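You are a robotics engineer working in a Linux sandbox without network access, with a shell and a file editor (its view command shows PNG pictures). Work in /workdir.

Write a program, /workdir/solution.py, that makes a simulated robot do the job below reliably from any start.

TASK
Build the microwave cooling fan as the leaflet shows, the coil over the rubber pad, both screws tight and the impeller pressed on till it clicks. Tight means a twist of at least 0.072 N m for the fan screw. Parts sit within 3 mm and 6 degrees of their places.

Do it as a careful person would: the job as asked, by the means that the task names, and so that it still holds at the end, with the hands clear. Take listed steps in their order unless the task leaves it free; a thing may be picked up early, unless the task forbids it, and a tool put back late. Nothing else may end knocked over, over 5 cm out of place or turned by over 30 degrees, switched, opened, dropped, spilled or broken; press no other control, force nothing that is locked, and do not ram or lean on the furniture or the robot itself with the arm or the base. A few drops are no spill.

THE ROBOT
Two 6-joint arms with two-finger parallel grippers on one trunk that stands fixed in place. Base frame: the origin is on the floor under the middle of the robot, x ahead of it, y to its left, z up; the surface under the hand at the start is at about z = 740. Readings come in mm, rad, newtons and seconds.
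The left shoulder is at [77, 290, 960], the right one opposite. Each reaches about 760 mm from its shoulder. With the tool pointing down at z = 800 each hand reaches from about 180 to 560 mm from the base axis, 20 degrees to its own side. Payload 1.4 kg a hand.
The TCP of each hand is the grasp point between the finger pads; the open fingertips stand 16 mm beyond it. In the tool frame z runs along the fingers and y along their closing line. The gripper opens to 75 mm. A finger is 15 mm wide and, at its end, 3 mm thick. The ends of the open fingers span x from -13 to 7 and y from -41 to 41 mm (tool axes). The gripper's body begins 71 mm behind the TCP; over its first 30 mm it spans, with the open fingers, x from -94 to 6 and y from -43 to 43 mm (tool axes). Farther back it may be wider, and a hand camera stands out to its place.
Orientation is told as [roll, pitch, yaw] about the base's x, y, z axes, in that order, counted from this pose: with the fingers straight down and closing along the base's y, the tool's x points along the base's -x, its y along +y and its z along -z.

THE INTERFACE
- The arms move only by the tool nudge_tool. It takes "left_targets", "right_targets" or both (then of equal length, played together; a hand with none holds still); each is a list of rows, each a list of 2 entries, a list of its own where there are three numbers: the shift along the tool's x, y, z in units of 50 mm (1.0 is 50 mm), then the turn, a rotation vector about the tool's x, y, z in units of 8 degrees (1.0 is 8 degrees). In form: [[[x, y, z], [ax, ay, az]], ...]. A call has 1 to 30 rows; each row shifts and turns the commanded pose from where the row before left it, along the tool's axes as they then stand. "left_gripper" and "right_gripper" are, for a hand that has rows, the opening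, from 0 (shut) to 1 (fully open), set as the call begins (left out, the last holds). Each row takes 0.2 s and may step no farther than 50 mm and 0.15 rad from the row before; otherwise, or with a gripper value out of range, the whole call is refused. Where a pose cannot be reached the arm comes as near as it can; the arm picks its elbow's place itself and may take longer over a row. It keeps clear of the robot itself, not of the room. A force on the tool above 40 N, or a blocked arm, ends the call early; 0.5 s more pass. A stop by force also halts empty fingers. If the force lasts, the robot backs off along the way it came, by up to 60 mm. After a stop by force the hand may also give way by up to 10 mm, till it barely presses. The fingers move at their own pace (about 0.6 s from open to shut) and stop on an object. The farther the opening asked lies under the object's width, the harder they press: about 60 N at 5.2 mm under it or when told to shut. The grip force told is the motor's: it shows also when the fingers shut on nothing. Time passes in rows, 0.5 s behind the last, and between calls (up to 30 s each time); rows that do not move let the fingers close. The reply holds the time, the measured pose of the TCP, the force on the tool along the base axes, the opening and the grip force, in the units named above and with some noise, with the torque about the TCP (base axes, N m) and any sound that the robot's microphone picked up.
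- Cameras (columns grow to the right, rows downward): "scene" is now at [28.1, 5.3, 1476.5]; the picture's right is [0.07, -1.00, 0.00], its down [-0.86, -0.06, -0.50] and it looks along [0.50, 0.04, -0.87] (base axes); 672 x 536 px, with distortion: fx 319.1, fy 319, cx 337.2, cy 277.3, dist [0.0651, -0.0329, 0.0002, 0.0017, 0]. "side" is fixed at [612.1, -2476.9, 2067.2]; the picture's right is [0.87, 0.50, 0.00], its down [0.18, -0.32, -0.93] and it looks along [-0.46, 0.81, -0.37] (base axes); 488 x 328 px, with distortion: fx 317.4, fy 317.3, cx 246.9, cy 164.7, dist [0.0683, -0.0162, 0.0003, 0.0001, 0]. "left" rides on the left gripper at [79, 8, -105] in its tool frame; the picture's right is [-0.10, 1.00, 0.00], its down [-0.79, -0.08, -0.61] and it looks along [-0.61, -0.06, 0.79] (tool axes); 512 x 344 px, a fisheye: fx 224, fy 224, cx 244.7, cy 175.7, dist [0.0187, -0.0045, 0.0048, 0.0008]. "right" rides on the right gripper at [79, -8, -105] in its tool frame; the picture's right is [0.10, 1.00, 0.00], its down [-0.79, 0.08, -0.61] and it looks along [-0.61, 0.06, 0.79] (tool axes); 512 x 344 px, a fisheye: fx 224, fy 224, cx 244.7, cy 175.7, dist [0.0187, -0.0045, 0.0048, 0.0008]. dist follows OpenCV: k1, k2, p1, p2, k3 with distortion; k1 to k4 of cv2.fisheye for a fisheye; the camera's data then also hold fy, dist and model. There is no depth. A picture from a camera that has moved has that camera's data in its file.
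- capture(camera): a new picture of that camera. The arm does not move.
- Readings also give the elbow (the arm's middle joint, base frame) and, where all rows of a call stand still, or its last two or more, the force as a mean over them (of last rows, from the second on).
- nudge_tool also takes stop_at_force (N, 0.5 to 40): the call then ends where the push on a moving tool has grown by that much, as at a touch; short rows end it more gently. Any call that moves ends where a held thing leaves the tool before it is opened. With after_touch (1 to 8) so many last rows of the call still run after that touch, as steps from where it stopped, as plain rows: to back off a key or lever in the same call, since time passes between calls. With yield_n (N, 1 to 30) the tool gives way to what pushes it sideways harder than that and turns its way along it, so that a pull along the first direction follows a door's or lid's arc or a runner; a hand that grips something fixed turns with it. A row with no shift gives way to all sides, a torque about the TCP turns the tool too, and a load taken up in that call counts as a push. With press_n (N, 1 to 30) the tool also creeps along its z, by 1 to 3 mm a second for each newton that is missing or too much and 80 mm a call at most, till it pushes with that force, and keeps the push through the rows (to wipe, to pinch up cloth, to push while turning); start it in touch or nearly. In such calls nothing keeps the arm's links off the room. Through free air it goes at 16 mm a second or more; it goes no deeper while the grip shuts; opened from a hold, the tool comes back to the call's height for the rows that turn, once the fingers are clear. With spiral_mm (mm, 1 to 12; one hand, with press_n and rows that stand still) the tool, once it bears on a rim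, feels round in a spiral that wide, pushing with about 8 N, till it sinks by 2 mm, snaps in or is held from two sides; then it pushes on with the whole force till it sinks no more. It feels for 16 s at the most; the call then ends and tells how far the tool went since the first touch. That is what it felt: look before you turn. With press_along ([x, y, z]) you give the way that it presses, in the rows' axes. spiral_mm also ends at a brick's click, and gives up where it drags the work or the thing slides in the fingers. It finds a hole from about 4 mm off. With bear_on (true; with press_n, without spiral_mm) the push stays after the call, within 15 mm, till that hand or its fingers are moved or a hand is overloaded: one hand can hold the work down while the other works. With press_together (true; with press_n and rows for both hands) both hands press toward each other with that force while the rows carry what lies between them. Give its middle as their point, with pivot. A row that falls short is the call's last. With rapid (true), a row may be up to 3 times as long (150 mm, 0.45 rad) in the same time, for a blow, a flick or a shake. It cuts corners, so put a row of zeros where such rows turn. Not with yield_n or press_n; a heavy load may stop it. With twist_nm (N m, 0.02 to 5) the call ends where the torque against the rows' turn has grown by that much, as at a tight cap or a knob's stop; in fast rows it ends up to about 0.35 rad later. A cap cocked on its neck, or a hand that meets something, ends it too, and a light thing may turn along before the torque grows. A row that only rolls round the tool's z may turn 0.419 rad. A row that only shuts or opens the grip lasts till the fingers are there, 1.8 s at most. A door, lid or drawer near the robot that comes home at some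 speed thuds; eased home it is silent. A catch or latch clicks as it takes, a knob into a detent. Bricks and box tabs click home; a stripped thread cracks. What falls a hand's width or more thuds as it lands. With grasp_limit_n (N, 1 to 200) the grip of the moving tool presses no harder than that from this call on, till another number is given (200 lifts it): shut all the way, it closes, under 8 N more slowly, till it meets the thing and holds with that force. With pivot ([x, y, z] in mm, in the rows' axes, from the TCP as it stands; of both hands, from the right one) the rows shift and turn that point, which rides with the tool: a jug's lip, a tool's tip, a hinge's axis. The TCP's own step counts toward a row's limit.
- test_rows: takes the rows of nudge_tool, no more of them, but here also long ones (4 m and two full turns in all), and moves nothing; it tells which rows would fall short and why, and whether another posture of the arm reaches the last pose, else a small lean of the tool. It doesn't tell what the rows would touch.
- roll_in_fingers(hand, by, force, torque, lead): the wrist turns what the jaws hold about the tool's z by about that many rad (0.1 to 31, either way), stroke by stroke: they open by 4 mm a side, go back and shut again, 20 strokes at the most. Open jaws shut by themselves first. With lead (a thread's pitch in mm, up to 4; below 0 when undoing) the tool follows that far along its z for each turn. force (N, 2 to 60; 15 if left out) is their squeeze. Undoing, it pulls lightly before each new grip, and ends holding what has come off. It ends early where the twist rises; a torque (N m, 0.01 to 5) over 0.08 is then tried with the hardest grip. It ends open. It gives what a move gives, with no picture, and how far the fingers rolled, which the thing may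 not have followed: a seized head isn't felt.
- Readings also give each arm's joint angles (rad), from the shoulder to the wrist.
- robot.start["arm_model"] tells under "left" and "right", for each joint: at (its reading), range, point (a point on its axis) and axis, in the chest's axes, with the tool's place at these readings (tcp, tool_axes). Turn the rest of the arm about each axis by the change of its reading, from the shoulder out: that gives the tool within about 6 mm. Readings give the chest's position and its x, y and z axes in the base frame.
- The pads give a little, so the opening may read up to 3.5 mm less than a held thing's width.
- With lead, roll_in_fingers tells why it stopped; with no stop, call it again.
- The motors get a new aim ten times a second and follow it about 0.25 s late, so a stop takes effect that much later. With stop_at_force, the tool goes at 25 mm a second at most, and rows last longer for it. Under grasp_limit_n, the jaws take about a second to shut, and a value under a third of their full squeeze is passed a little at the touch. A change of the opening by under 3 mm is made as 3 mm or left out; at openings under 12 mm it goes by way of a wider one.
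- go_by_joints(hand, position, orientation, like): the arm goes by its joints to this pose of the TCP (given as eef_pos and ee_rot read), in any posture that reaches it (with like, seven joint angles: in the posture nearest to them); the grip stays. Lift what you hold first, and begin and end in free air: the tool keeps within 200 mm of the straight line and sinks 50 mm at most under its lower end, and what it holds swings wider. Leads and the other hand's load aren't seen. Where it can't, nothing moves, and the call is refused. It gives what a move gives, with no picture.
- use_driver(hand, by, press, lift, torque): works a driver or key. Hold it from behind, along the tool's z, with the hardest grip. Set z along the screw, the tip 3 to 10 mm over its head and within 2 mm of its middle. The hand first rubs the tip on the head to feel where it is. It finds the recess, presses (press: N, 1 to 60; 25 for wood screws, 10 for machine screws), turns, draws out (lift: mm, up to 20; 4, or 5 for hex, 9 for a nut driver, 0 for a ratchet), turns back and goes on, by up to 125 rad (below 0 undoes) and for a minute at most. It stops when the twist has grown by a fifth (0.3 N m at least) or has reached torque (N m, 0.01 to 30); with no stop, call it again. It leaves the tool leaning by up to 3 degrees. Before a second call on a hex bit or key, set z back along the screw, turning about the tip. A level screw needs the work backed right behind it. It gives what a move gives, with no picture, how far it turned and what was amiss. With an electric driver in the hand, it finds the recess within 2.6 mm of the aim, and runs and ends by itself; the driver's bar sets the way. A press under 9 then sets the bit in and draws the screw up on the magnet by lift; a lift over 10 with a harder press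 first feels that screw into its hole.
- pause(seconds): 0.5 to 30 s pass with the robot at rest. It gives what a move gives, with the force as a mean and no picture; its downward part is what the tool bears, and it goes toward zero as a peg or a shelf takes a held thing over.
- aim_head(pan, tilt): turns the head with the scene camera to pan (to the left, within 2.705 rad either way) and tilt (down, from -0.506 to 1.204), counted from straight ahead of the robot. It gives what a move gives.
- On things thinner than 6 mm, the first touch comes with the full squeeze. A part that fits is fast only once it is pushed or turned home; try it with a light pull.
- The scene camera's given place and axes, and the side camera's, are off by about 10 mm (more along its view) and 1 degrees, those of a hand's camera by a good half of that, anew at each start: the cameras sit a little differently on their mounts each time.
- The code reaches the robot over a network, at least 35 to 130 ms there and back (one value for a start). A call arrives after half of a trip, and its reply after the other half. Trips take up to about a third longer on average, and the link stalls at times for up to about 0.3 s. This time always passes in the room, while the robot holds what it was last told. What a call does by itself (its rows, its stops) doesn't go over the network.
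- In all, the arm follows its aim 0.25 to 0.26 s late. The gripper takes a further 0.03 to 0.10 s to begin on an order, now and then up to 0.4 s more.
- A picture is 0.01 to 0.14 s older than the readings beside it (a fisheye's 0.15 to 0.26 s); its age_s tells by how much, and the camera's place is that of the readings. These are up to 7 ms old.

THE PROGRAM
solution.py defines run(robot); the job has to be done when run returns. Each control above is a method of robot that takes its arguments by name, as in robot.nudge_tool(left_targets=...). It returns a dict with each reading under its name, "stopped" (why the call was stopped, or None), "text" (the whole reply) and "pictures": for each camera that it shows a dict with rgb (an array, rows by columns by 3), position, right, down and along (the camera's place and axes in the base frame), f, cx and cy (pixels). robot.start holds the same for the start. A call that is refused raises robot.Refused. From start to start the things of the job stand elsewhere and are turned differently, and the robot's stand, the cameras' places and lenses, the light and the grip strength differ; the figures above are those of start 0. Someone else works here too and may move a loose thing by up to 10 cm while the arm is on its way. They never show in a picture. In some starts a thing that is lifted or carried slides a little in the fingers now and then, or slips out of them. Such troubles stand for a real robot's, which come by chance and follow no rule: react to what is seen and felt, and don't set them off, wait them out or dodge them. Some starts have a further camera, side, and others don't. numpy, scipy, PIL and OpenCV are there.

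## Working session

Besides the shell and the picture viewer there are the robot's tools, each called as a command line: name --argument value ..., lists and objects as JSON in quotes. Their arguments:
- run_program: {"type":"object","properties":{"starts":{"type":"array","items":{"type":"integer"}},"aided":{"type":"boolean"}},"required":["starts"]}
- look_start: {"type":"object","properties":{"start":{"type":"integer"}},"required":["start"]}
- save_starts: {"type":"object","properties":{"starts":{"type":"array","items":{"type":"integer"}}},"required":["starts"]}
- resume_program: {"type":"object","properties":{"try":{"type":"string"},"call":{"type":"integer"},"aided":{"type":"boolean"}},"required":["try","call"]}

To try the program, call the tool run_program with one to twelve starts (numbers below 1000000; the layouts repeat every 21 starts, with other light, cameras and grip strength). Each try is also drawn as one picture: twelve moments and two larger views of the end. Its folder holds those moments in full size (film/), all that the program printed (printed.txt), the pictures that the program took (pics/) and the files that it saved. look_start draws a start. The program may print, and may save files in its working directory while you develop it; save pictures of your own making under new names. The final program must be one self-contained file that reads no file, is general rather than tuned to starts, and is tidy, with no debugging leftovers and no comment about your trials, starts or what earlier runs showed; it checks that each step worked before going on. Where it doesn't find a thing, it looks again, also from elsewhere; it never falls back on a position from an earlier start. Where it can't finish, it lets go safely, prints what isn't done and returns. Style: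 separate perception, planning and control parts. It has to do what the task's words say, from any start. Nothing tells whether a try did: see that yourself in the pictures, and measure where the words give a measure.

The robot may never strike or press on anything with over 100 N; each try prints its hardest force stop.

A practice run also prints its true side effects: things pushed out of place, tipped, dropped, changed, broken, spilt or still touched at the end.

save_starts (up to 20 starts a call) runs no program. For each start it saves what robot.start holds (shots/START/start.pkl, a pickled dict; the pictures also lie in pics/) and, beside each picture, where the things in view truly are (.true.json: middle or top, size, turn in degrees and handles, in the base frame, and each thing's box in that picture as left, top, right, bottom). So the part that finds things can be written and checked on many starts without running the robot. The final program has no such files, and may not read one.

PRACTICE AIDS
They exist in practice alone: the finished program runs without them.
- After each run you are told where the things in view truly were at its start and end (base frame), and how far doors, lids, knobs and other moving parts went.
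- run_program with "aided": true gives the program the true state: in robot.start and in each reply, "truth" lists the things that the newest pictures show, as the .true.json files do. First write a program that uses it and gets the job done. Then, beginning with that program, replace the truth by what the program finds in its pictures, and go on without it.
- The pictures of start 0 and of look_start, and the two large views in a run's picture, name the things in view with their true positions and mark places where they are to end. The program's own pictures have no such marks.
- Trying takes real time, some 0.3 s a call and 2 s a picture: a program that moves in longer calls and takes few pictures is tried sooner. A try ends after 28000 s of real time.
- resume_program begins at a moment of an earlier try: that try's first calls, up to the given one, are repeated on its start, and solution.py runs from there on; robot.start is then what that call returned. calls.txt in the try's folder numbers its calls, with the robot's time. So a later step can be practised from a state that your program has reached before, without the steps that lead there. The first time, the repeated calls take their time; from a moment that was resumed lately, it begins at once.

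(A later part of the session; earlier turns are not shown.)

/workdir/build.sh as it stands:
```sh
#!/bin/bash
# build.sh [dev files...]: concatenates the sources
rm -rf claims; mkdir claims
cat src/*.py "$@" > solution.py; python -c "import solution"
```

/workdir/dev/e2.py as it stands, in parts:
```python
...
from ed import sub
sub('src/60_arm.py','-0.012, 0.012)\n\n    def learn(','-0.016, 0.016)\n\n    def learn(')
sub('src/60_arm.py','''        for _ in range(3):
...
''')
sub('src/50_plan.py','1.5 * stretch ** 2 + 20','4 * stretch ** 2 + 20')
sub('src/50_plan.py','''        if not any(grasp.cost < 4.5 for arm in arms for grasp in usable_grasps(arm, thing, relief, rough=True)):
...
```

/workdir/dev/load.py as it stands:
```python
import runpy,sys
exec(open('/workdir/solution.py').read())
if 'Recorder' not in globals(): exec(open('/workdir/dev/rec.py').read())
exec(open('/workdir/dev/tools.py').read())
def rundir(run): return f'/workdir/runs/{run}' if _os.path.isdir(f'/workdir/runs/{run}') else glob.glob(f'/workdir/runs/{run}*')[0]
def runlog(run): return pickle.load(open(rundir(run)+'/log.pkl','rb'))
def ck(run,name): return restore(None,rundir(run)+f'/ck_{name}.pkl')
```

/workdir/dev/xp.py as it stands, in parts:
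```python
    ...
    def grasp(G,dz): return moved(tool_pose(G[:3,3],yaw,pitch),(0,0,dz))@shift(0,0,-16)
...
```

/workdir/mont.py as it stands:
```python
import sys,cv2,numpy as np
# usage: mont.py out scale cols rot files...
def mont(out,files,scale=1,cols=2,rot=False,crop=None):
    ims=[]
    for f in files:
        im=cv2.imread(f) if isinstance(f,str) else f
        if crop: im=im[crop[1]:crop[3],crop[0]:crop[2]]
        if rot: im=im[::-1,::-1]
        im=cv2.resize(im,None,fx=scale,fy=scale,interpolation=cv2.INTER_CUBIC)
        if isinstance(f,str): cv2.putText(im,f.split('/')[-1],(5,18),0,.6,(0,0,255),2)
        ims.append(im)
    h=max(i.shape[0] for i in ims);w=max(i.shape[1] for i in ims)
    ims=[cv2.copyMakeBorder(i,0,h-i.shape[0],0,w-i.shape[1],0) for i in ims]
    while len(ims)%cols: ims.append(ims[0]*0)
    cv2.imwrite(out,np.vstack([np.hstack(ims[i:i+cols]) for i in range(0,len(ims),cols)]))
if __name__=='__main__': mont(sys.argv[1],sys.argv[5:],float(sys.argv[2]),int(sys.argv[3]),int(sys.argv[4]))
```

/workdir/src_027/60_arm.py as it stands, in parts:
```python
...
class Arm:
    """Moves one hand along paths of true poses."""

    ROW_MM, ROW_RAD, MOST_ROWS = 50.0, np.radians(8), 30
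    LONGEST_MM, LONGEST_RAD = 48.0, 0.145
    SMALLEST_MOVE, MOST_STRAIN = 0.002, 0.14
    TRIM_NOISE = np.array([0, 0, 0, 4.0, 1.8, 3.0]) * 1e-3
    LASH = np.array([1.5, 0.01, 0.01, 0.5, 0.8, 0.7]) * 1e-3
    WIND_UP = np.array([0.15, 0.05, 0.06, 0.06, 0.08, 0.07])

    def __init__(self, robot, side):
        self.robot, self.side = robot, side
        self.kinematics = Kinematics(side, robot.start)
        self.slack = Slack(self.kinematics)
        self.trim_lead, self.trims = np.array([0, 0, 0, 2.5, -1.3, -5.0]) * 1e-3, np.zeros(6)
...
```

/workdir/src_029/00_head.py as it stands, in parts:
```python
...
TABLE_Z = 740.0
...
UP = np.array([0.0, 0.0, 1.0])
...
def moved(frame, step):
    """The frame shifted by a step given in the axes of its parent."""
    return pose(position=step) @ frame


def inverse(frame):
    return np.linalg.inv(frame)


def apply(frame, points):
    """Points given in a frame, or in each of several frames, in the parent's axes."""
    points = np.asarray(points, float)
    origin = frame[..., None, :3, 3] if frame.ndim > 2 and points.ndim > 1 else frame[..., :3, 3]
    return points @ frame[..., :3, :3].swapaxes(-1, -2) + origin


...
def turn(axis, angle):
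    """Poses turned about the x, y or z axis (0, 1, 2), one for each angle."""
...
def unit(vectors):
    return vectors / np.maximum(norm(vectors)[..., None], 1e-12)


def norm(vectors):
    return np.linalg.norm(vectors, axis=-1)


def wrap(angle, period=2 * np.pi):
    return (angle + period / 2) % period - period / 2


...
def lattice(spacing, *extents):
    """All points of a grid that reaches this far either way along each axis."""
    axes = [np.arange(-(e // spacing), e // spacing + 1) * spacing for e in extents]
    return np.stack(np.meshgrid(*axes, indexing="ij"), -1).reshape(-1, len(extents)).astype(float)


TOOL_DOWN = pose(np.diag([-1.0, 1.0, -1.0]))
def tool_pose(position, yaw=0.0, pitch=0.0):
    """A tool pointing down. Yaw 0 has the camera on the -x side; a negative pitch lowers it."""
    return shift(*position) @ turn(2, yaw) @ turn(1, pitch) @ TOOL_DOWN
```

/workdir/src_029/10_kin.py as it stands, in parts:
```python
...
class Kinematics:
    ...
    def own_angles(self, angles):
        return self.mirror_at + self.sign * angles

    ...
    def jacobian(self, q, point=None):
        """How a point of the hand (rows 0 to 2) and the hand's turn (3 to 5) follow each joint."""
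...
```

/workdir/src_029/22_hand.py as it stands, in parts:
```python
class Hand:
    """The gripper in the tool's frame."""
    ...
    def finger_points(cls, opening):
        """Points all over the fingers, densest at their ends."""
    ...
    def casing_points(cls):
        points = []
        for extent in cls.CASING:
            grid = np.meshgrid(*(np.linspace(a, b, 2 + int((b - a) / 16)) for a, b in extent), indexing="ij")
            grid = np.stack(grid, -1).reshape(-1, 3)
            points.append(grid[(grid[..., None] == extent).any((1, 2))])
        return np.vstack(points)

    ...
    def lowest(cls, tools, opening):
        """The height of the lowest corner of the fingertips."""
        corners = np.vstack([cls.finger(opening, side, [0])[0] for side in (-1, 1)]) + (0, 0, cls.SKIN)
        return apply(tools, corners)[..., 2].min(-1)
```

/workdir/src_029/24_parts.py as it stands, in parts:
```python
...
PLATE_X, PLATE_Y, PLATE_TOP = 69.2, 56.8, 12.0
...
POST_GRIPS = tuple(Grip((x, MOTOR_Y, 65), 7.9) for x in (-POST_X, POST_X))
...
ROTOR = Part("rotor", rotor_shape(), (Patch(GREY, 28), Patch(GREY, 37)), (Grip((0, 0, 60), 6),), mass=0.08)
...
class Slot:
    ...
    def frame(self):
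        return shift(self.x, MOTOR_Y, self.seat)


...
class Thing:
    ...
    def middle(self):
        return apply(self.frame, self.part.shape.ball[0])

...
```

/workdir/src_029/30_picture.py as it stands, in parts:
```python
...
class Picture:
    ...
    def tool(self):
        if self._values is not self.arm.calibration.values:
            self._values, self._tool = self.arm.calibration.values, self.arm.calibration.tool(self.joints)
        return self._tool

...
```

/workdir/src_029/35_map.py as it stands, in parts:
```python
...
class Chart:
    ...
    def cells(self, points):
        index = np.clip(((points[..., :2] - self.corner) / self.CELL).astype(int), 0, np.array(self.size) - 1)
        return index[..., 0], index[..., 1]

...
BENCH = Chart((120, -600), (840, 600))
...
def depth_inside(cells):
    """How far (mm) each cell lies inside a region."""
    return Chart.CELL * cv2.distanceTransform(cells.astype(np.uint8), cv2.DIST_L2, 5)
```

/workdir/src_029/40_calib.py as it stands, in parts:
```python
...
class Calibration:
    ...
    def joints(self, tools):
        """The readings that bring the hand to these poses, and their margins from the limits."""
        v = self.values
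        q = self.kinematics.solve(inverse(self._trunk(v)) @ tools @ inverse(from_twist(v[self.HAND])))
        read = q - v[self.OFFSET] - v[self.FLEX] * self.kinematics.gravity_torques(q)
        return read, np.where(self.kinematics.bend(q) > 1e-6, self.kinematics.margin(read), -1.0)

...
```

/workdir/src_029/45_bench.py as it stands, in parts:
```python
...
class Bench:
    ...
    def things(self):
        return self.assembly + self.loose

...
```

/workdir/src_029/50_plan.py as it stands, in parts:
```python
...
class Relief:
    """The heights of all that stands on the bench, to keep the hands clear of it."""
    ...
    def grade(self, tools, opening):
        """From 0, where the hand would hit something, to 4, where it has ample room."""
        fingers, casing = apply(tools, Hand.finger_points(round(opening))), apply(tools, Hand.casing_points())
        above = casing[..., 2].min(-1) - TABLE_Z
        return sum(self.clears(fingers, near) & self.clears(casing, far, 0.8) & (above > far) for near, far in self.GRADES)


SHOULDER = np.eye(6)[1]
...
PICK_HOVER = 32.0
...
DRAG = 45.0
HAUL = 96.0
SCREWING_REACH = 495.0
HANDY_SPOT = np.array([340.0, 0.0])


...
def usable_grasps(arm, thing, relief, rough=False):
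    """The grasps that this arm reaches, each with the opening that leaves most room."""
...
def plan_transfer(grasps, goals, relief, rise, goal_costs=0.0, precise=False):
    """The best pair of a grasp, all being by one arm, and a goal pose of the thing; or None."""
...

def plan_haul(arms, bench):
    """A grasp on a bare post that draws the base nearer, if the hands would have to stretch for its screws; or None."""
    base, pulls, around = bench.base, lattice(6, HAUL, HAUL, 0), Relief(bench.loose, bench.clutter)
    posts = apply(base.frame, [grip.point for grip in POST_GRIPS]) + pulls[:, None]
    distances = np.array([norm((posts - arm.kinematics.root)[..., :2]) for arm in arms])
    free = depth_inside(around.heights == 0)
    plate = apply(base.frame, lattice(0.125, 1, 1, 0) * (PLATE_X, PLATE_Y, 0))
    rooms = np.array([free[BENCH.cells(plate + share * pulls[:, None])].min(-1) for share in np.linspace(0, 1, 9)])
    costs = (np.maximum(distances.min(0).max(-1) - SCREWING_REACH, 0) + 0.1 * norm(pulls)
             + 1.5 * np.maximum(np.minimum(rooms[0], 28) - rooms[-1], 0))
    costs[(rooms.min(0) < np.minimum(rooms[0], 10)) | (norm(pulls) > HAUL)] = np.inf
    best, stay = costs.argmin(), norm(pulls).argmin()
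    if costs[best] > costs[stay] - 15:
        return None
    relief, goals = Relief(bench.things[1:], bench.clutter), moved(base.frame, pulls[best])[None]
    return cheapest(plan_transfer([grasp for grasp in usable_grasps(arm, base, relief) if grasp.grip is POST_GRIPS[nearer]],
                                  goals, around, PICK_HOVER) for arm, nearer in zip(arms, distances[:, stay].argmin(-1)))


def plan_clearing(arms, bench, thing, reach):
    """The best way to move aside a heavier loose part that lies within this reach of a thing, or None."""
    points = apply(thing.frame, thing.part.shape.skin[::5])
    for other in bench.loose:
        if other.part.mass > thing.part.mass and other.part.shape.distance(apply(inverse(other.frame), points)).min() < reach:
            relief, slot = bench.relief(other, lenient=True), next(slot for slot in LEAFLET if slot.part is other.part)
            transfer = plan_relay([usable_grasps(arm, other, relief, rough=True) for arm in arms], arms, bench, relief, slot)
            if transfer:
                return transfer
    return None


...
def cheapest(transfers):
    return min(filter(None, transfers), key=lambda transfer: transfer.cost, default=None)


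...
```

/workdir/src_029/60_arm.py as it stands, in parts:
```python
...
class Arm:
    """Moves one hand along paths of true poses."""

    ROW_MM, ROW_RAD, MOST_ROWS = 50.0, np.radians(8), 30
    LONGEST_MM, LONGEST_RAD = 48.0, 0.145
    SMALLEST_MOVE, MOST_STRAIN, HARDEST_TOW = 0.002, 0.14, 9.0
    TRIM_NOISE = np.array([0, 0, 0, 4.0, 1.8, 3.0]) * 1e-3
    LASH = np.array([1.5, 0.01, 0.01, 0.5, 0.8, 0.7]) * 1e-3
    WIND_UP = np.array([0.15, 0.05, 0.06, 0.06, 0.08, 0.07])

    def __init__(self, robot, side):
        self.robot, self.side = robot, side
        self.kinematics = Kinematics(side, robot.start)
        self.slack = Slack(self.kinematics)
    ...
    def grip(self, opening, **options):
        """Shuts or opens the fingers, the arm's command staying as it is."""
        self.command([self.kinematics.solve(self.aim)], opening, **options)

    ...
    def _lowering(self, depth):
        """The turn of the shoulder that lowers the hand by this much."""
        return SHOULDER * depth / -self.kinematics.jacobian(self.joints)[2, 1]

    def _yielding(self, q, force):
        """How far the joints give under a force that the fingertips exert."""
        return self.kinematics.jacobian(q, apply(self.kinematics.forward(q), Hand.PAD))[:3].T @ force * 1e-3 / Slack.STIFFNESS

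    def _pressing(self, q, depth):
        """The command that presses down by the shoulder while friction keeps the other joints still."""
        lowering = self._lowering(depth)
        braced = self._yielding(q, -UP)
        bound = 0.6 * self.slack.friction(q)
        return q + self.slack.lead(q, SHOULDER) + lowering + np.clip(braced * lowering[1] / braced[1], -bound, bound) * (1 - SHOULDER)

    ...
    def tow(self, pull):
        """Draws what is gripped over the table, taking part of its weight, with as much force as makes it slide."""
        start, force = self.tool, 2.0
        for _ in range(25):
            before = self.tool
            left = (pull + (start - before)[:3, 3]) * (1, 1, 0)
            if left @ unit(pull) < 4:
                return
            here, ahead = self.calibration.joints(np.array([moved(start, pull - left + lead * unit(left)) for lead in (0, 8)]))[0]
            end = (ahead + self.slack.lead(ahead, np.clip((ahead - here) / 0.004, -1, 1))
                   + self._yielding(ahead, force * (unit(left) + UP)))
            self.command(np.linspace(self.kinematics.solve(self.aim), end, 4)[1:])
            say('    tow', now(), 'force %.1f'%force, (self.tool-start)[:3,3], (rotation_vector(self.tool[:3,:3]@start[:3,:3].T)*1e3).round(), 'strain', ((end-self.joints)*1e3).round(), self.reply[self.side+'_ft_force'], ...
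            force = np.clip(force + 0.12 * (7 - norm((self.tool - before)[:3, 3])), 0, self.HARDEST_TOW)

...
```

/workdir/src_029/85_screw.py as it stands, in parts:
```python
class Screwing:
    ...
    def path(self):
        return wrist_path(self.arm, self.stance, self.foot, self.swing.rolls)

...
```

```bash
cd /workdir && cat > dev/p2.py <<'E'
exec(open('/workdir/dev/load.py').read())
run='029_start347'
start,log=runlog(run); crew=ck(run,'end')
crew=crew[0] if isinstance(crew,tuple) else crew
arm=crew.arms[0]; K=arm.kinematics
for i in (278,283,288,303,315,320,340,345,360,380,388,110,152):
    while log[i-1][0]=='capture': i-=1
    r=log[i-1][2]; q=K.own_angles(np.array(r['left_joint angles'])[K.REAL_JOINTS]); T=arm.calibration.tool(q); o=r['left_gripper_width']
    fp=apply(T,Hand.finger_points(round(o))); cp=apply(T,Hand.casing_points())
    J=K.jacobian(q)
    print(i,'z axis',T[:3,2].round(2),'x',T[:3,0].round(2),'y',T[:3,1].round(2),'tip %.1f'%Hand.lowest(T,o),'finger %.1f'%fp[:,2].min(),'casing %.1f'%cp[:,2].min(),Hand.casing_points()[cp[:,2].argmin()],'minx',cp[:,0].min().round(),fp[:,0].min().round(),'J',J[:3,1].round(),'F',r['left_ft_force'],r['left_moment'])
E
python dev/p2.py
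```

```text
278 z axis [-0.65 -0.16 -0.74] x [-0.72 -0.2   0.67] y [-0.25  0.97  0.01] tip 745.7 finger 746.4 casing 750.1 [-94. -45. -70.] minx 181.0 184.0 J [-194.   34. -137.] F [2.2, -0.7, 20.2] [0.91, -2.03, -0.45]
283 z axis [-0.64 -0.17 -0.75] x [-0.71 -0.26  0.66] y [-0.3   0.95  0.04] tip 744.6 finger 745.3 casing 750.1 [-94. -45. -70.] minx 177.0 180.0 J [-195.   33. -134.] F [1.5, 3.6, 20.5] [0.1, -2.38, 0.29]
288 z axis [-0.64 -0.18 -0.75] x [-0.71 -0.23  0.67] y [-0.29  0.96  0.02] tip 745.4 finger 746.2 casing 750.1 [-94. -45. -70.] minx 179.0 182.0 J [-195.   33. -136.] F [0.7, 3.2, 21.4] [0.11, -2.41, 0.4]
303 z axis [-0.31 -0.52 -0.79] x [-0.43 -0.66  0.61] y [-0.85  0.53 -0.02] tip 738.7 finger 739.5 casing 752.6 [-94.  45. -70.] minx 154.0 171.0 J [-201.  -34. -101.] F [5.3, 8.9, 20.1] [0.86, 0.03, -0.45]
315 z axis [-0.58 -0.32 -0.75] x [-0.57 -0.49  0.65] y [-0.58  0.81  0.1 ] tip 745.5 finger 746.2 casing 749.6 [-94. -45. -70.] minx 178.0 177.0 J [-196.    6. -125.] F [1.6, 3.4, 24.8] [1.04, -2.69, 0.3]
320 z axis [-0.59 -0.32 -0.75] x [-0.58 -0.47  0.66] y [-0.56  0.82  0.09] tip 746.0 finger 746.8 casing 749.5 [-94. -45. -70.] minx 174.0 173.0 J [-196.    6. -121.] F [1.1, 4.3, 24.7] [0.99, -2.7, 0.27]
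340 z axis [-0.47 -0.48 -0.75] x [-0.59 -0.46  0.66] y [-0.66  0.75 -0.07] tip 745.5 finger 746.2 casing 749.2 [-94.  45. -70.] minx 162.0 176.0 J [-196.  -16. -113.] F [6.4, 1.6, 28.4] [2.78, -1.74, -0.76]
345 z axis [-0.48 -0.47 -0.74] x [-0.48 -0.57  0.67] y [-0.74  0.68  0.04] tip 745.0 finger 745.8 casing 748.3 [-94. -45. -70.] minx 162.0 165.0 J [-197.  -20. -103.] F [-0.2, 6.5, 29.1] [1.77, -2.78, 0.61]
360 z axis [-0.64 -0.18 -0.75] x [-0.74 -0.11  0.66] y [-0.2   0.98 -0.07] tip 746.3 finger 747.0 casing 750.6 [-94.  45. -70.] minx 177.0 183.0 J [-192.   34. -134.] F [2.7, -1.3, 22.5] [1.14, -2.23, -0.54]
379 z axis [-0.32 -0.56 -0.76] x [-0.37 -0.67  0.65] y [-0.87  0.49  0.01] tip 743.5 finger 744.2 casing 751.8 [-94. -45. -70.] minx 161.0 171.0 J [-196.  -41.  -98.] F [4.0, 1.3, 21.9] [2.28, -0.85, -0.5]
387 z axis [-0.3  -0.55 -0.78] x [-0.39 -0.67  0.63] y [-0.87  0.49 -0.02] tip 742.1 finger 742.9 casing 752.6 [-94.  45. -70.] minx 146.0 161.0 J [-196.  -41.  -87.] F [-0.5, -0.4, 4.6] [0.32, -0.07, -0.05]
110 z axis [-0. -0. -1.] x [ 0.17  0.98 -0.  ] y [ 0.98 -0.17 -0.  ] tip 738.1 finger 739.1 casing 812.0 [  7.  45. -57.] minx 451.0 461.0 J [-200.   43. -431.] F [-2.5, 0.5, 6.9] [-0.02, 0.1, 0.05]
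152 z axis [ 0.01  0.01 -1.  ] x [-0.44 -0.9  -0.01] y [-0.9   0.44 -0.01] tip 743.4 finger 744.4 casing 817.2 [  7.  45. -57.] minx 384.0 417.0 J [-183.   76. -441.] F [0.0, -1.0, -0.5] [0.02, -0.03, 0.03]
```

```bash
cd /workdir && cat >> dev/p2.py <<'E'
for t in start['truth']: print(t['name'],t['centre'],t['yaw'],t.get('size'))
r=log[282][2]
E
python dev/p2.py | tail -18; rm -f v/a.png; python - <<'E'
import cv2,glob,sys
sys.path.insert(0,'.')
from mont import mont
fs=sorted(glob.glob('runs/029_start347/film/*'))
print([f.split('/')[-1] for f in fs])
mont('v/a.png',[cv2.imread('runs/029_start347/pics/000_scene.png')],1.4,1)
E
```

```text
110 z axis [-0. -0. -1.] x [ 0.17  0.98 -0.  ] y [ 0.98 -0.17 -0.  ] tip 738.1 finger 739.1 casing 812.0 [  7.  45. -57.] minx 451.0 461.0 J [-200.   43. -431.] F [-2.5, 0.5, 6.9] [-0.02, 0.1, 0.05]
152 z axis [ 0.01  0.01 -1.  ] x [-0.44 -0.9  -0.01] y [-0.9   0.44 -0.01] tip 743.4 finger 744.4 casing 817.2 [  7.  45. -57.] minx 384.0 417.0 J [-183.   76. -441.] F [0.0, -1.0, -0.5] [0.02, -0.03, 0.03]
fan base [341.0, 111.0, 776.0] 6.0 [140.0, 115.0, 72.0]
rubber grommet [514.0, 247.0, 745.0] -45.0 [18.0, 18.0, 10.0]
brass spacer [266.0, -97.0, 745.0] 13.0 [14.0, 14.0, 10.0]
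brass spacer [462.0, 84.0, 745.0] 152.0 [14.0, 14.0, 10.0]
rubber grommet [377.0, 3.0, 745.0] -102.0 [18.0, 18.0, 10.0]
brass spacer [534.0, 127.0, 745.0] 6.0 [14.0, 14.0, 10.0]
brass spacer [194.0, 207.0, 745.0] -71.0 [14.0, 14.0, 10.0]
flat bearing bridge [332.0, 247.0, 744.0] -139.0 [61.0, 18.0, 8.0]
fan rotor [214.0, 311.0, 781.0] 121.0 [27.0, 27.0, 82.0]
fan stator [325.0, 467.0, 754.0] -12.0 [59.0, 69.0, 30.0]
blue bearing bridge [539.0, 66.0, 746.0] -31.0 [61.0, 18.0, 12.0]
thrust collar [208.0, 19.0, 745.0] 150.0 [14.0, 14.0, 10.0]
fan impeller [494.0, -123.0, 753.0] -87.0 [97.0, 97.0, 26.0]
fan screw [265.0, -38.0, 744.0] 50.0 [9.0, 9.0, 18.0]
fan screw block [342.0, -150.0, 748.0] -90.0 [70.0, 32.0, 16.0]
stator rest [396.0, 360.0, 745.0] -90.0 [72.0, 76.0, 11.0]
['00_0s.png', '01_52s.png', '02_95s.png', '03_172s.png', '04_245s.png', '05_383s.png', '06_530s.png', '07_765s.png', '08_895s.png', '09_1103s.png', '10_1290s.png', '11_1533s.png']
```

View /workdir/v/a.png

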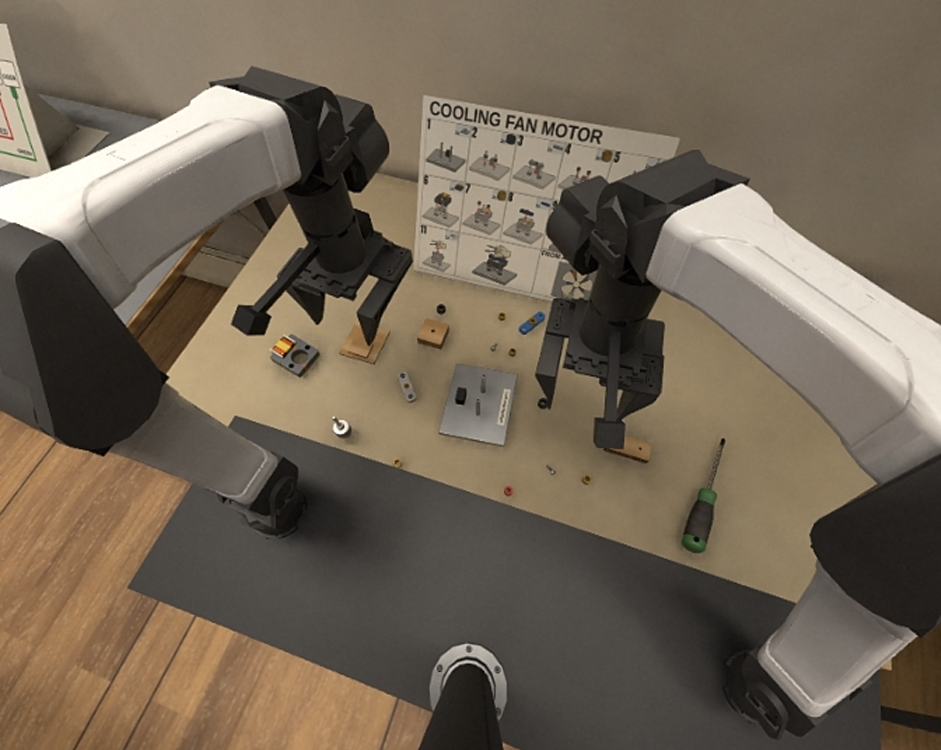

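```bash
cd /workdir && cat src/00_head.py; cat dev/k8.py; cat dev/ed.py
```

```text
"""Builds the microwave cooling fan from the parts scattered on the bench.

Lengths are in mm and angles in rad. A pose is a 4x4 matrix.
"""
import contextlib
import copy
import itertools
from dataclasses import astuple, dataclass, field, replace
from functools import cached_property, lru_cache, partial

import cv2
import numpy as np
from scipy.optimize import least_squares
from scipy.spatial import ConvexHull
from scipy.spatial.transform import Rotation

cv2.setNumThreads(1)

TABLE_Z = 740.0
SIDES = ("left", "right")
UP = np.array([0.0, 0.0, 1.0])
HEADINGS = np.arange(24) * np.pi / 12


class Failed(Exception):
    """A step did not work; the message says what was seen or felt."""


class Slipped(Failed):
    """What the fingers held has left them."""


class Stopped(Failed):
    """An arm has been stopped on its way."""


class Gone(Failed):
    """A thing is not where it was last seen."""

    def __init__(self, thing):
        super().__init__(f"the {thing.part.name} is not where it was")
        self.thing = thing


# ======================================================================
# Geometry
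# ======================================================================

def pose(rotation=None, position=None):
    out = np.eye(4)
    if rotation is not None:
        out[:3, :3] = rotation
    if position is not None:
        out[:3, 3] = position
    return out


def shift(x, y, z):
    return pose(position=(x, y, z))


def moved(frame, step):
    """The frame shifted by a step given in the axes of its parent."""
    return pose(position=step) @ frame


def inverse(frame):
    return np.linalg.inv(frame)


def apply(frame, points):
    """Points given in a frame, or in each of several frames, in the parent's axes."""
    points = np.asarray(points, float)
    origin = frame[..., None, :3, 3] if frame.ndim > 2 and points.ndim > 1 else frame[..., :3, 3]
    return points @ frame[..., :3, :3].swapaxes(-1, -2) + origin


def rotation(vector):
    return cv2.Rodrigues(np.asarray(vector, float))[0]


def rotation_vector(matrix):
    return Rotation.from_matrix(matrix).as_rotvec()


def from_twist(twist):
    return pose(rotation(twist[3:]), twist[:3])


def to_twist(frame):
    return np.r_[frame[:3, 3], rotation_vector(frame[:3, :3])]


def turn(axis, angle):
    """Poses turned about the x, y or z axis (0, 1, 2), one for each angle."""
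    angle = np.asarray(angle, float)
    i, j = (axis + 1) % 3, (axis + 2) % 3
    out = np.tile(np.eye(4), angle.shape + (1, 1))
    out[..., i, i] = out[..., j, j] = np.cos(angle)
    out[..., j, i] = np.sin(angle)
    out[..., i, j] = -np.sin(angle)
    return out


def planar(x, y, yaw=0.0, z=TABLE_Z):
    return shift(x, y, z) @ turn(2, yaw)


def heading(frame):
    return np.arctan2(frame[1, 0], frame[0, 0])


def lean(frame):
    return np.arccos(np.clip(frame[2, 2], -1, 1))


def unit(vectors):
    return vectors / np.maximum(norm(vectors)[..., None], 1e-12)


def norm(vectors):
    return np.linalg.norm(vectors, axis=-1)


def wrap(angle, period=2 * np.pi):
    return (angle + period / 2) % period - period / 2


def blend(start, end, share):
    turned = rotation_vector(start[:3, :3].T @ end[:3, :3])
    return pose(start[:3, :3] @ rotation(turned * share),
                start[:3, 3] + share * (end[:3, 3] - start[:3, 3]))


def along_ray(frame, eye, rise, point=(0, 0, 0)):
    """The frame moved along the line of sight from the eye to one of its points, so that it rises by this much."""
    way = apply(frame, point) - eye
    return moved(frame, way * rise / way[2])


def spread(shifts, turns, about=np.eye(4)):
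    """The covariance of a twist, from standard deviations along and about the axes of a frame in the thing."""
    axes, point = about[:3, :3], about[:3, 3]
    carry = np.block([[axes, np.cross(point, axes.T).T], [np.zeros((3, 3)), axes]])
    return carry @ np.diag(np.r_[np.broadcast_to(shifts, 3), np.broadcast_to(turns, 3)] ** 2) @ carry.T


def lattice(spacing, *extents):
    """All points of a grid that reaches this far either way along each axis."""
    axes = [np.arange(-(e // spacing), e // spacing + 1) * spacing for e in extents]
    return np.stack(np.meshgrid(*axes, indexing="ij"), -1).reshape(-1, len(extents)).astype(float)


TOOL_DOWN = pose(np.diag([-1.0, 1.0, -1.0]))


def tool_pose(position, yaw=0.0, pitch=0.0):
    """A tool pointing down. Yaw 0 has the camera on the -x side; a negative pitch lowers it."""
    return shift(*position) @ turn(2, yaw) @ turn(1, pitch) @ TOOL_DOWN


# whole plan for layouts, with haul
exec(open('/workdir/dev/f4.py').read().split("if __name__")[0])
import sys
for k in map(int,sys.argv[1:]):
    c=ck(R[k],'0'); b=c.bench; arms=c.arms; b.built={}
    for a in arms: a.mishaps=[]; a.anchor=None
    b.loose=[t for t in b.loose if t.part is not SCREW]; b.find(SCREW,c.pictures)
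    out='L%d'%k
    far=lambda:max(min(norm((a.kinematics.root-p)[:2]) for a in arms) for p in apply(b.base.frame,[g.point for g in POST_GRIPS]))
    out+=' r%.0f'%far()
    for _ in range(3):
        t0=time.process_time(); tr=plan_haul(arms,b)
        if not tr: break
        g=tr.grasp; out+=' HAUL %s %s c%.1f t%.1f b%.2f'%(g.arm.side[0],(tr.goal-b.base.frame)[:2,3],tr.cost,np.pi-lean(g.tool),g.bend)
        b.base.frame=tr.goal; out+=' r%.0f'%far()
    for _ in range(6):
        tr=plan_gathering(arms,b)
        if not tr: break
        out+=' DRAG %s(%d,%d)'%(tr.grasp.thing.part.name,*tr.grasp.thing.middle[:2]); tr.grasp.thing.frame=tr.goal
    for slot in LEAFLET:
        if 0<LEAFLET.index(slot)<=7:
            tr=plan_haul(arms,b)
            if tr:
                g=tr.grasp; out+=' HAUL@%d %s %s c%.1f t%.1f b%.2f'%(LEAFLET.index(slot),g.arm.side[0],(tr.goal-b.base.frame)[:2,3],tr.cost,np.pi-lean(g.tool),g.bend)
                b.base.frame=tr.goal; out+=' r%.0f'%far()
        for n in range(4):
            tr=plan_fetch(arms,b,slot,n)
            if not tr: out+=' | NONE '+slot.part.name; break
            g=tr.grasp
            if tr.cost>3.6 or g.askew and slot.part is SCREW or g.grip is None: out+=' | %s %s%s(%d,%d) c%.1f/%.1f t%.1f a%.2f b%.2f'%(g.thing.part.name,g.arm.side[0],'D' if g.grip is None else 'R' if tr.relay else '',*g.thing.middle[:2],tr.cost,g.cost,np.pi-lean(g.tool),g.askew,g.bend)
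            b.remove(g.thing)
            if not tr.relay: break
            b.loose.append(Thing(g.thing.part,tr.goal))
        b.built[slot]=Thing(slot.part,slot.frame)
        if slot is LEAFLET[-3]: out+=' || SW '+' '.join('%.1f'%plan_screwing(arms,b,s).cost for s in LEAFLET[-4:-2])
    print(out,flush=True)
import re
def sub(path, old, new, count=1):
    s=open(path).read()
    assert s.count(old)>=1, (path, old[:60])
    assert count!=1 or s.count(old)==1, ('many', path, old[:60])
    open(path,'w').write(s.replace(old,new))
```

```bash
cd /workdir && cat src/85_screw.py src/55_swing.py
```

```text
class Screwing:
    """Turns a standing screw down with the fingers, till the wrist feels that it is tight."""

    WIDE = 22.0
    MOST_TURN = 75.0
    # Twists (N m): the first sign of the seat, what is aimed at to be safely over the leaflet's 0.072,
    # and what a tight screw must bear at once under a fresh grip.
    SEATING = 0.04
    TIGHT = 0.12
    FIRM = 0.085

    def __init__(self, crew, slot):
        self.crew, self.bench, self.slot, self.screw = crew, crew.bench, slot, crew.bench.built[slot]
        self.swing = plan_screwing(crew.arms, crew.bench, slot)
        if self.swing is None:
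            raise Failed("no hand can turn the screw where it stands")
        self.arm, self.stance = self.swing.arm, self.swing.joints
        self.foot = apply(self.bench.base.frame, np.r_[slot.frame[:2, 3], BRIDGE_TOP])
        self.touching = -np.inf
        self.idle_moments = []
        say(now(), 'SWING', self.arm.side, self.swing.rolls[[0,-1]], np.array(self.swing.info)) #DBG

    @property
    def path(self):
        return wrist_path(self.arm, self.stance, self.foot, self.swing.rolls)

    @property
    def twist(self):
        """The twist on the fingers, beyond what the wrist's friction shows in free strokes."""
        return self.arm.moment - np.mean(self.idle_moments)

    @property
    def clearance(self):
        """How high the fingertips are over the bridge."""
        return self.arm.lowest - self.foot[2]

    @property
    def standing(self):
        """How high the head is off its seat at the least, by the count of the strokes so far."""
        return self.screw.frame[2, 3] - SCREW_HOME

    @property
    def turn_left(self):
        return self.standing / THREAD_PITCH * 2 * np.pi

    def look(self, last=None):
        """Finds the screw's axis. Returns the base's pose."""
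        base = self.bench.sight_base(self.arm.photograph(), last=last)
        if base is None:
            raise Gone(self.bench.base)
        self.foot = apply(base, np.r_[self.slot.frame[:2, 3], BRIDGE_TOP])
        return base

    def come_round(self):
        """Brings the open fingers down round the head."""
        arm, tool = self.arm, self.arm.calibration.tool(self.swing.joints)
        self.crew.approach(arm, raised(arm.calibration, tool, 36), self.WIDE)
        base = self.look()
        tool = moved(tool, self.foot - apply(tool, SCREW_PAD))
        tool = moved(tool, (self.foot[2] + 4.5 - Hand.lowest(tool, SCREW_OPENING)) * UP)
        arm.land(raised(arm.calibration, tool, 12), tool, speed=60)
        self.stance = arm.joints
        self.look(base)

    def feel_wrist(self):
        """Feels what it takes to turn the wrist with the fingers open."""
        self.wind_back()
        for stretch in np.array_split(self.path[1:], 3):
            self.arm.sweep(stretch)
            self.idle_moments.append(self.arm.moment)
        say('    idle', self.idle_moments) #DBG

    def wind_back(self, hasty=False):
        """Opens the fingers and brings them to the start of a stroke, round the head."""
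        arm, path = self.arm, self.path
        arm.sweep(path[:max(np.searchsorted(path[:, 5], arm.joints[5] - 0.04), 1)][::-1], SCREW_OPENING, hasty=hasty)
        if not arm.in_step:
            raise Failed(f"the {arm.side} arm is at the end of its reach")
        self.stance = arm.joints
        arm.trim(arm.calibration.tool(self.path[0]), SCREW_PAD, 1.8, span=3.0, tries=2, level=True)
        self.back = np.r_[(apply(arm.tool, SCREW_PAD) - self.foot)[:2], self.clearance, (arm.anchor-arm.joints[:3])*1e3] #DBG

    def come_down(self, height=0.0):
        """Lowers the open fingers to this height over the bridge, or till they touch it."""
        arm = self.arm
        for _ in range(3):
            above = self.clearance
            if above < (height + 1.5 if height else self.touching + 0.9 + 0.6 * max(self.standing, 0)):
                return
            arm.dip(SCREW_PAD, apply(arm.tool, SCREW_PAD)[2] - above + height, 0.0 if height else 8.0, SCREW_OPENING - 3.1)
            arm.ease()
            self.stance = arm.joints
            if not height and not 1.5 < self.clearance < above - 0.5:
                self.touching = self.clearance
            say('      down', now(), '%.1f -> %.1f'%(above, self.clearance)) #DBG

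    def turn(self, path, opening=None, press=0.0, hasty=False):
        """Turns the head between the shut fingers, and counts how far the screw has come down."""
        arm, before = self.arm, self.arm.tool
        arm.sweep(path, opening, press, hasty)
        if arm.opening < 5.5:
            raise Slipped("the fingers have missed the screw's head")
        turned = rotation_vector(arm.tool[:3, :3] @ before[:3, :3].T)[2]
        self.screw.frame = moved(self.screw.frame, turned / (2 * np.pi) * THREAD_PITCH * UP)

    def run_down(self, starting):
        """A quick stroke, pressing while the thread is to take. Returns whether the screw ran freely."""
        arm = self.arm
        self.wind_back(hasty=not starting)
        self.come_down(4.0 * starting)
        self.turn(self.path[1:], 0, 6.0 * starting, hasty=not starting)
        say('   ', now(), 't%.0f'%arm.reply['t'], 'back', self.back.round(1), 'end', (apply(arm.tool, SCREW_PAD) - self.foot)[:2].round(1), 'held %.1f'%arm.opening, 'low %.1f'%self.clearance, 'twist %.3f'%self.twist, 'left %.1f'%self.turn_left, screws(arm.robot)) #DBG
        closing = unit(arm.tool[:3, 1] * (1, 1, 0))
        self.foot = self.foot + 0.3 * closing * ((apply(arm.tool, SCREW_PAD) - self.foot) @ closing)
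        if self.twist < self.SEATING:
            self.idle_moments.append(arm.moment)
        return self.twist < self.TIGHT

    def tighten(self, enough):
        """A stroke in short steps, till the twist is enough. Returns how far it went then, or None if it stayed less."""
        arm, twists = self.arm, []
        self.wind_back()
        self.come_down()
        arm.grip(0)
        stance, axis, roll = arm.joints, apply(arm.tool, SCREW_PAD), arm.joints[5] + 0.07
        while roll < self.swing.rolls[-1] + 0.05:
            self.turn(wrist_path(arm, stance, axis, [roll]))
            twists.append(self.twist)
            say('     tighten', now(), self.back.round(1) if len(twists)==1 else '', 'roll %.2f twist %.3f held %.1f low %.1f left %.1f'%(arm.joints[5]-stance[5], self.twist, arm.opening, self.clearance, self.turn_left), screws(arm.robot)) #DBG
            if sum(twists[-2:]) > 2 * enough or sum(twists[-5:]) > 4.2 * enough:
                return roll - stance[5]
            roll += 0.25 if twists[-1] < self.SEATING else 0.12 if twists[-1] < 0.7 * enough else 0.04
        return None

    def turn_home(self):
        """Quick strokes while the head is surely off its seat, then careful ones till a fresh grip finds it tight."""
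        stroke, free, resisted = np.ptp(self.swing.rolls), True, False
        for _ in range(int(self.MOST_TURN / stroke)):
            if free and self.turn_left > stroke:
                free = self.run_down(starting=self.turn_left > 30.0)
                continue
            went = self.tighten(self.FIRM if resisted else self.TIGHT)
            if resisted and went is not None and went < 0.45:
                return
            resisted = went is not None
            free = not resisted
        raise Failed("the screw does not get tight")

    def run(self):
        self.come_round()
        try:
            with self.arm.anchored():
                self.feel_wrist()
                self.turn_home()
        finally:
            self.arm.release(self.WIDE - 4)
            self.arm.rise(42)
            if self.turn_left > 20.0:
                self.crew.confirm_built(self.slot)


# ======================================================================
# Planning: turning a screw with the wrist
# ======================================================================

SCREW_PAD = np.array([2.5, 0.0, 14.0])
SCREW_OPENING = 15.5


@dataclass
class Swing:
    """A posture round a screw, and the range of the last joint over which the wrist alone can turn it."""

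    arm: object
    joints: np.ndarray
    rolls: np.ndarray
    cost: float


def wrist_path(arm, joints, axis, rolls):
    """Postures that differ in the wrist alone, one for each roll, and keep the pads on a vertical axis."""
    path = np.tile(joints, (len(rolls), 1))
    path[:, 5] = rolls
    for _ in range(5):
        pads = apply(arm.calibration.tool(path), SCREW_PAD)
        effects = arm.calibration.jacobian(path, pads)[:, :2, 3:5]
        path[:, 3:5] += np.linalg.solve(effects, (axis - pads)[:, :2, None])[..., 0]
    return path


def plan_swing(arm, foot, obstacles, relief):
    """The best strokes round a screw that stands on this spot, among these points of the assembly; or None."""
    outward = foot - arm.kinematics.root
    facing = turn(2, np.arctan2(outward[1], outward[0]))
    upright = turn(1, -np.arctan2(Kinematics.HAND[0] + SCREW_PAD[0], Kinematics.HAND[2] + SCREW_PAD[2])) @ TOOL_DOWN
    rolls, swings = np.arange(-2.0, 2.05, 0.1), []
    for forward, sideways in itertools.product(np.arange(-0.12, 0.45, 0.06), (-0.08, 0, 0.08)):
        tool = shift(*foot + 3 * UP) @ facing @ turn(1, -forward) @ turn(0, sideways) @ upright @ shift(*-SCREW_PAD)
        joints, margin = arm.calibration.joints(tool)
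        if min(margin, arm.calibration.joints(moved(tool, 18 * UP))[1]) < 0.025:
            continue
        path = wrist_path(arm, joints, foot, rolls)
        tools = arm.calibration.tool(path)
        lowest = Hand.lowest(tools, SCREW_OPENING)
        highest = apply(tools, [(SCREW_PAD[0], y, Hand.TIP + Hand.SKIN) for y in (-4.3, 4.3)])[..., 2].max(-1)
        tools[:, 2, 3] += foot[2] - lowest
        room = Hand.shape(SCREW_OPENING).distance(apply(inverse(tools), obstacles)).min(-1)
        usable = (room > 0.3) & (arm.kinematics.margin(path) > 0.02) & (relief.grade(moved(tools, 35 * UP), SCREW_OPENING) > 0)
        stretch = 4 * max(1 - arm.kinematics.bend(joints) / 0.7, 0)
        shunned = np.zeros(len(path)) + 0.3 * mishap_cost(arm, path)
        for first, last in itertools.combinations(range(len(rolls)), 2):
            window = slice(first, last + 1)
            if 5 <= last - first <= 18 and usable[window].all():
                cover = SCREW_HEAD - highest[window].max() + lowest[window].min()
                cost = (15 / (last - first) + 0.8 * max(3.2 - cover, 0) ** 2 + stretch ** 2
                        + 0.25 * max(2.5 - room[window].min(), 0) ** 2 + shunned[window].max())
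                swings.append(Swing(arm, path[(first + last) // 2], rolls[window], cost))
                swings[-1].info=(forward,sideways,cover,room[window].min(),arm.kinematics.bend(joints)) #DBG
    return cheapest(swings)


def plan_screwing(arms, bench, slot):
    """The best way to turn a screw that stands in its place in the assembly, or None."""
    others = [thing for thing, its_slot in zip(bench.assembly[1:], bench.built) if its_slot != slot]
    foot = apply(bench.base.frame, np.r_[slot.frame[:2, 3], BRIDGE_TOP])
    points = np.vstack([apply(thing.frame, thing.part.shape.skin) for thing in others])
    obstacles = points[points[:, 2] > foot[2] + 1.5][::3]
    return cheapest(plan_swing(arm, foot, obstacles, bench.relief()) for arm in arms)
```

```bash
cd /workdir && cat dev/f4.py | head -20; ./build.sh dev/rec.py; time python dev/k8.py 0 2 6 8 12 14 16 18 20 > store/k8_old.txt; cut -c1-330 store/k8_old.txt
```

```text
exec(open('/workdir/dev/load.py').read())
R=dict(enumerate('026_start252 024_start211 026_start233 026_start255 025_start235 026_start257 026_start258 025_start238 024_start218 024_start219 024_start220 026_start242 025_start243 025_start244 026_start245 025_start246 026_start268 025_start248 026_start249 026_start250 026_start251'.split()))
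if __name__=='__main__':
  from mont import mont
  ims=[]
  for k in (0,1,2,3,6,7,8,9,10,12,14,16,18,19,20):
    c=ck(R[k],'0'); b=c.bench
    H=Relief(b.things,b.clutter).heights; Hc=b.clutter
    im=np.zeros(H.shape+(3,),np.uint8); im[b.bare]=(70,70,70); im[H>0]=(0,200,0); im[(Hc>0)]=np.c_[0*Hc[Hc>0],0*Hc[Hc>0]+np.clip((Hc[Hc>0]-740)*5,0,200),0*Hc[Hc>0]+255]
    i,j=BENCH.cells(b.base.middle); im=im[max(i-110,0):i+70,j-110:j+110][::-1,::-1].copy()
    im=cv2.resize(im,None,fx=1.4,fy=1.4,interpolation=cv2.INTER_NEAREST); cv2.putText(im,'%d (%d,%d)'%(k,*b.base.middle[:2]),(3,14),0,.5,(255,255,255),1); ims.append(im)
  mont('/workdir/v/a.png',ims,1.0,5)
L0 r535 DRAG grommet(711,143) DRAG grommet(667,154) DRAG screw(674,-49) HAUL@4 r [-42.  -6.] c0.5 t0.3 b0.83 r495 | screw rR(633,-66) c6.6/7.9 t0.7 a0.25 b0.73 || SW 1.2 1.2
L2 r492 DRAG screw(633,-169) | screw rR(589,-179) c5.2/5.7 t0.4 a1.00 b0.75 || SW 1.3 1.2
L6 r560 HAUL l [-30.  66.] c0.5 t0.3 b0.83 r502 DRAG collar(694,47) DRAG collar(652,64) DRAG spacer(701,325) | screw lR(399,35) c3.8/2.3 t0.2 a0.00 b1.36 || SW 1.3 1.2
L8 r511 DRAG spacer(701,165) DRAG screw(638,99) | blue bridge rR(656,-18) c4.1/4.2 t0.8 a0.00 b0.55 | screw lR(596,113) c5.1/5.9 t0.5 a0.25 b0.52 || SW 1.2 1.2
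L12 r561 HAUL l [-18.  36.] c0.7 t0.4 b0.85 r528 DRAG grommet(633,78) HAUL@1 l [-18.  18.] c0.5 t0.3 b0.90 r503 || SW 1.2 1.2
L14 r550 HAUL r [-42. -54.] c0.5 t0.3 b0.92 r494 | screw rR(674,-322) c4.7/3.5 t0.6 a0.00 b0.74 || SW 1.3 1.2
L16 r557 HAUL l [-36.  54.] c0.5 t0.3 b0.85 r498 | screw lR(508,127) c3.9/1.1 t0.3 a0.00 b1.13 || SW 1.2 1.5
L18 r588 HAUL l [ 6. 90.] c0.7 t0.4 b0.76 r556 HAUL@6 l [-66.   0.] c0.5 t0.3 b0.82 r495 || SW 1.2 1.3
L20 r547 HAUL r [-12. -54.] c0.5 t0.3 b0.84 r509 | screw rR(512,-153) c3.9/2.0 t0.0 a0.00 b0.60 || SW 1.3 1.2
real	3m2.932s
user	3m2.839s
sys	0m0.292s
```

```bash
cd /workdir && python - <<'E'
import re
from dev.ed import sub
s=open('src/50_plan.py').read()
a=s.index('def plan_haul('); b=s.index('def plan_clearing(')
new='''def hauled(base, post, pulls, swing):
    """The base's poses after these pulls on a post. It comes round to trail behind, by this share of a free plate's swing."""
    point = apply(base.frame, post.point)
    behind = base.frame[:3, 3] - point
    angles = wrap(np.arctan2(behind[1], behind[0]) - np.arctan2(-pulls[:, 1], -pulls[:, 0]))
    trailing = 2 * np.arctan(np.tan(angles / 2) * np.exp(-norm(pulls) / TRAILING_LENGTH))
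    frames = turn(2, swing * (trailing - angles)) @ moved(base.frame, -point)
    frames[:, :3, 3] += point + pulls
    return frames


def plan_pull(arms, bench, post):
    """The free pull on this post that best brings both screws' places within easy reach, and what it gains (mm)."""
    base, pulls, centres = bench.base, lattice(6, HAUL, HAUL, 0), BENCH.centres()
    room = depth_inside(Relief(bench.loose, bench.clutter).heights == 0)
    for rotor in [thing for thing in bench.loose if thing.part is ROTOR]:
        room = np.minimum(room, norm(centres - rotor.middle[:2]) - ROTOR_BERTH)
    covered = np.abs(apply(inverse(base.frame), np.insert(centres, 2, TABLE_Z, -1)))[..., :2] < (PLATE_X + 3, PLATE_Y + 3)
    passable = (room > 8) | covered.all(-1)
    plate = lattice(0.125, 1, 1, 0) * (PLATE_X, PLATE_Y, 0)
    free = np.all([passable[BENCH.cells(apply(hauled(base, post, share * pulls, swing), plate))].all(-1)
                   for share in np.linspace(0.12, 1.08, 9) for swing in (0.1, 0.6, 1.1)], 0)
    ends, stay = hauled(base, post, pulls, 0.6), norm(pulls).argmin()
    rooms = room[BENCH.cells(apply(ends, plate))].min(-1)
    posts = apply(ends, [grip.point for grip in POST_GRIPS])
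    stretch = np.min([norm((posts - arm.kinematics.root)[..., :2]) for arm in arms], 0).max(-1) - SCREWING_REACH
    costs = np.maximum(stretch, 0) + 0.1 * norm(pulls) + 1.5 * np.maximum(min(rooms[stay], 28) - rooms, 0)
    gains = (costs[stay] - costs) * (free & (norm(pulls) <= HAUL))
    return pulls[gains.argmax()], gains.max()


def plan_haul(arms, bench):
    """A grasp on a bare post that draws the base nearer, if the hands would have to stretch for its screws; or None."""
    base, options = bench.base, []
    relief, around = Relief(bench.things[1:], bench.clutter), Relief(bench.loose, bench.clutter)
    for arm in arms:
        post = min(POST_GRIPS, key=lambda grip: norm(apply(base.frame, grip.point) - arm.kinematics.root))
        pull, gain = plan_pull(arms, bench, post)
        if gain > 15:
            grasps = [grasp for grasp in usable_grasps(arm, base, relief) if grasp.grip is post]
            options.append(plan_transfer(grasps, moved(base.frame, pull)[None], around, PICK_HOVER, -gain / 40))
    return cheapest(options)


'''
open('src/50_plan.py','w').write(s[:a]+new+s[b:])
sub('src/50_plan.py','HAUL = 96.0\n','HAUL = 96.0\nTRAILING_LENGTH = 120.0\nROTOR_BERTH = 26.0\n')
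sub('src/50_plan.py','above = casing[..., 2].min(-1) - TABLE_Z\n','above = casing[..., 2].min(-1) - TABLE_Z - 6\n')
sub('src/60_arm.py','if left @ unit(pull) < 4:','if left @ unit(pull) < 7:')
sub('src/60_arm.py','''        lowering = self._lowering(depth)
        braced = self._yielding(q, -UP)
''','''        braced = self._yielding(q, -UP)
        lowering = np.minimum(self._lowering(depth), self.HARDEST_DIP * braced[1] * SHOULDER)
''')
sub('src/60_arm.py','SMALLEST_MOVE, MOST_STRAIN, HARDEST_TOW = 0.002, 0.14, 9.0','SMALLEST_MOVE, MOST_STRAIN = 0.002, 0.14\n    HARDEST_DIP, HARDEST_TOW = 16.0, 9.0')
E
./build.sh dev/rec.py; python - <<'E'
exec(open('/workdir/dev/load.py').read())
for p in (0.5,0.6,0.65,0.7,-0.7,-0.8):
    T=TOOL_DOWN@turn(1,p)
    print(p, apply(T,Hand.casing_points())[:,2].min()-Hand.lowest(T,14))
crew=ck('029_start347','end'); arm=crew.arms[0]
for pos in ((195,215,755),(250,200,755),(341,111,800),(500,100,800)):
    q,_=arm.calibration.joints(tool_pose(pos,0,0.2)); arm.joints=q
    print(pos, arm._lowering(13)[1], 16*arm._yielding(q,-UP)[1], arm._lowering(9)[1])
E
(python dev/k8.py 0 6 8 12 > store/k8_new_a.txt &  python dev/k8.py 14 16 18 20 > store/k8_new_b.txt; wait); cut -c1-330 store/k8_new_?.txt
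```

```text
0.5 30.51835590810581
0.6 20.533505913552652
0.65 14.913551238671511
0.7 8.690521979805848
-0.7 20.315324908240775
-0.8 6.040111219242274
(195, 215, 755) 0.09541046691384493 0.026802402772906964 0.0660534001711234
(250, 200, 755) 0.06747097264663797 0.03808511232488436 0.046710673370749356
(341, 111, 800) 0.04082843197705053 0.06326631165527354 0.028265837522573445
(500, 100, 800) 0.030232704062864872 0.08556376376617188 0.020930333581983374
L0 r535 DRAG grommet(711,143) DRAG grommet(667,154) DRAG screw(674,-49) HAUL@4 r [-60.   0.] c-0.3 t0.3 b0.83 r482 | screw rR(633,-66) c6.5/7.9 t0.7 a0.25 b0.73 || SW 1.2 1.2
L6 r560 HAUL l [-36.  60.] c-0.8 t0.3 b0.83 r499 DRAG collar(694,47) DRAG collar(652,64) DRAG spacer(701,325) | screw lR(399,35) c4.0/2.6 t0.2 a0.00 b1.36 || SW 1.3 1.2
L8 r511 DRAG spacer(701,165) DRAG screw(638,99) | blue bridge rR(656,-18) c4.5/4.2 t0.8 a0.00 b0.55 | screw lR(596,113) c5.1/5.9 t0.5 a0.25 b0.52 || SW 1.2 1.2
L12 r561 HAUL l [-24.  30.] c-0.0 t0.4 b0.85 r525 DRAG grommet(633,78) || SW 1.8 1.7
L14 r550 HAUL r [-48. -48.] c-0.7 t0.3 b0.92 r490 DRAG spacer(653,37) | screw rR(674,-322) c4.7/3.5 t0.6 a0.00 b0.74 || SW 1.3 1.2
L16 r557 HAUL l [-42.  54.] c-0.6 t0.3 b0.85 r493 || SW 1.2 1.5
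L18 r588 HAUL@6 l [-6. 84.] c0.0 t0.4 b0.73 r547 HAUL@7 l [-48.  24.] c-0.4 t0.3 b0.90 r493 || SW 1.2 1.3
L20 r547 HAUL@5 r [-12. -72.] c-0.3 t0.3 b0.84 r501 | screw rR(512,-153) c4.0/2.3 t0.2 a0.00 b1.08 || SW 1.3 1.2
```

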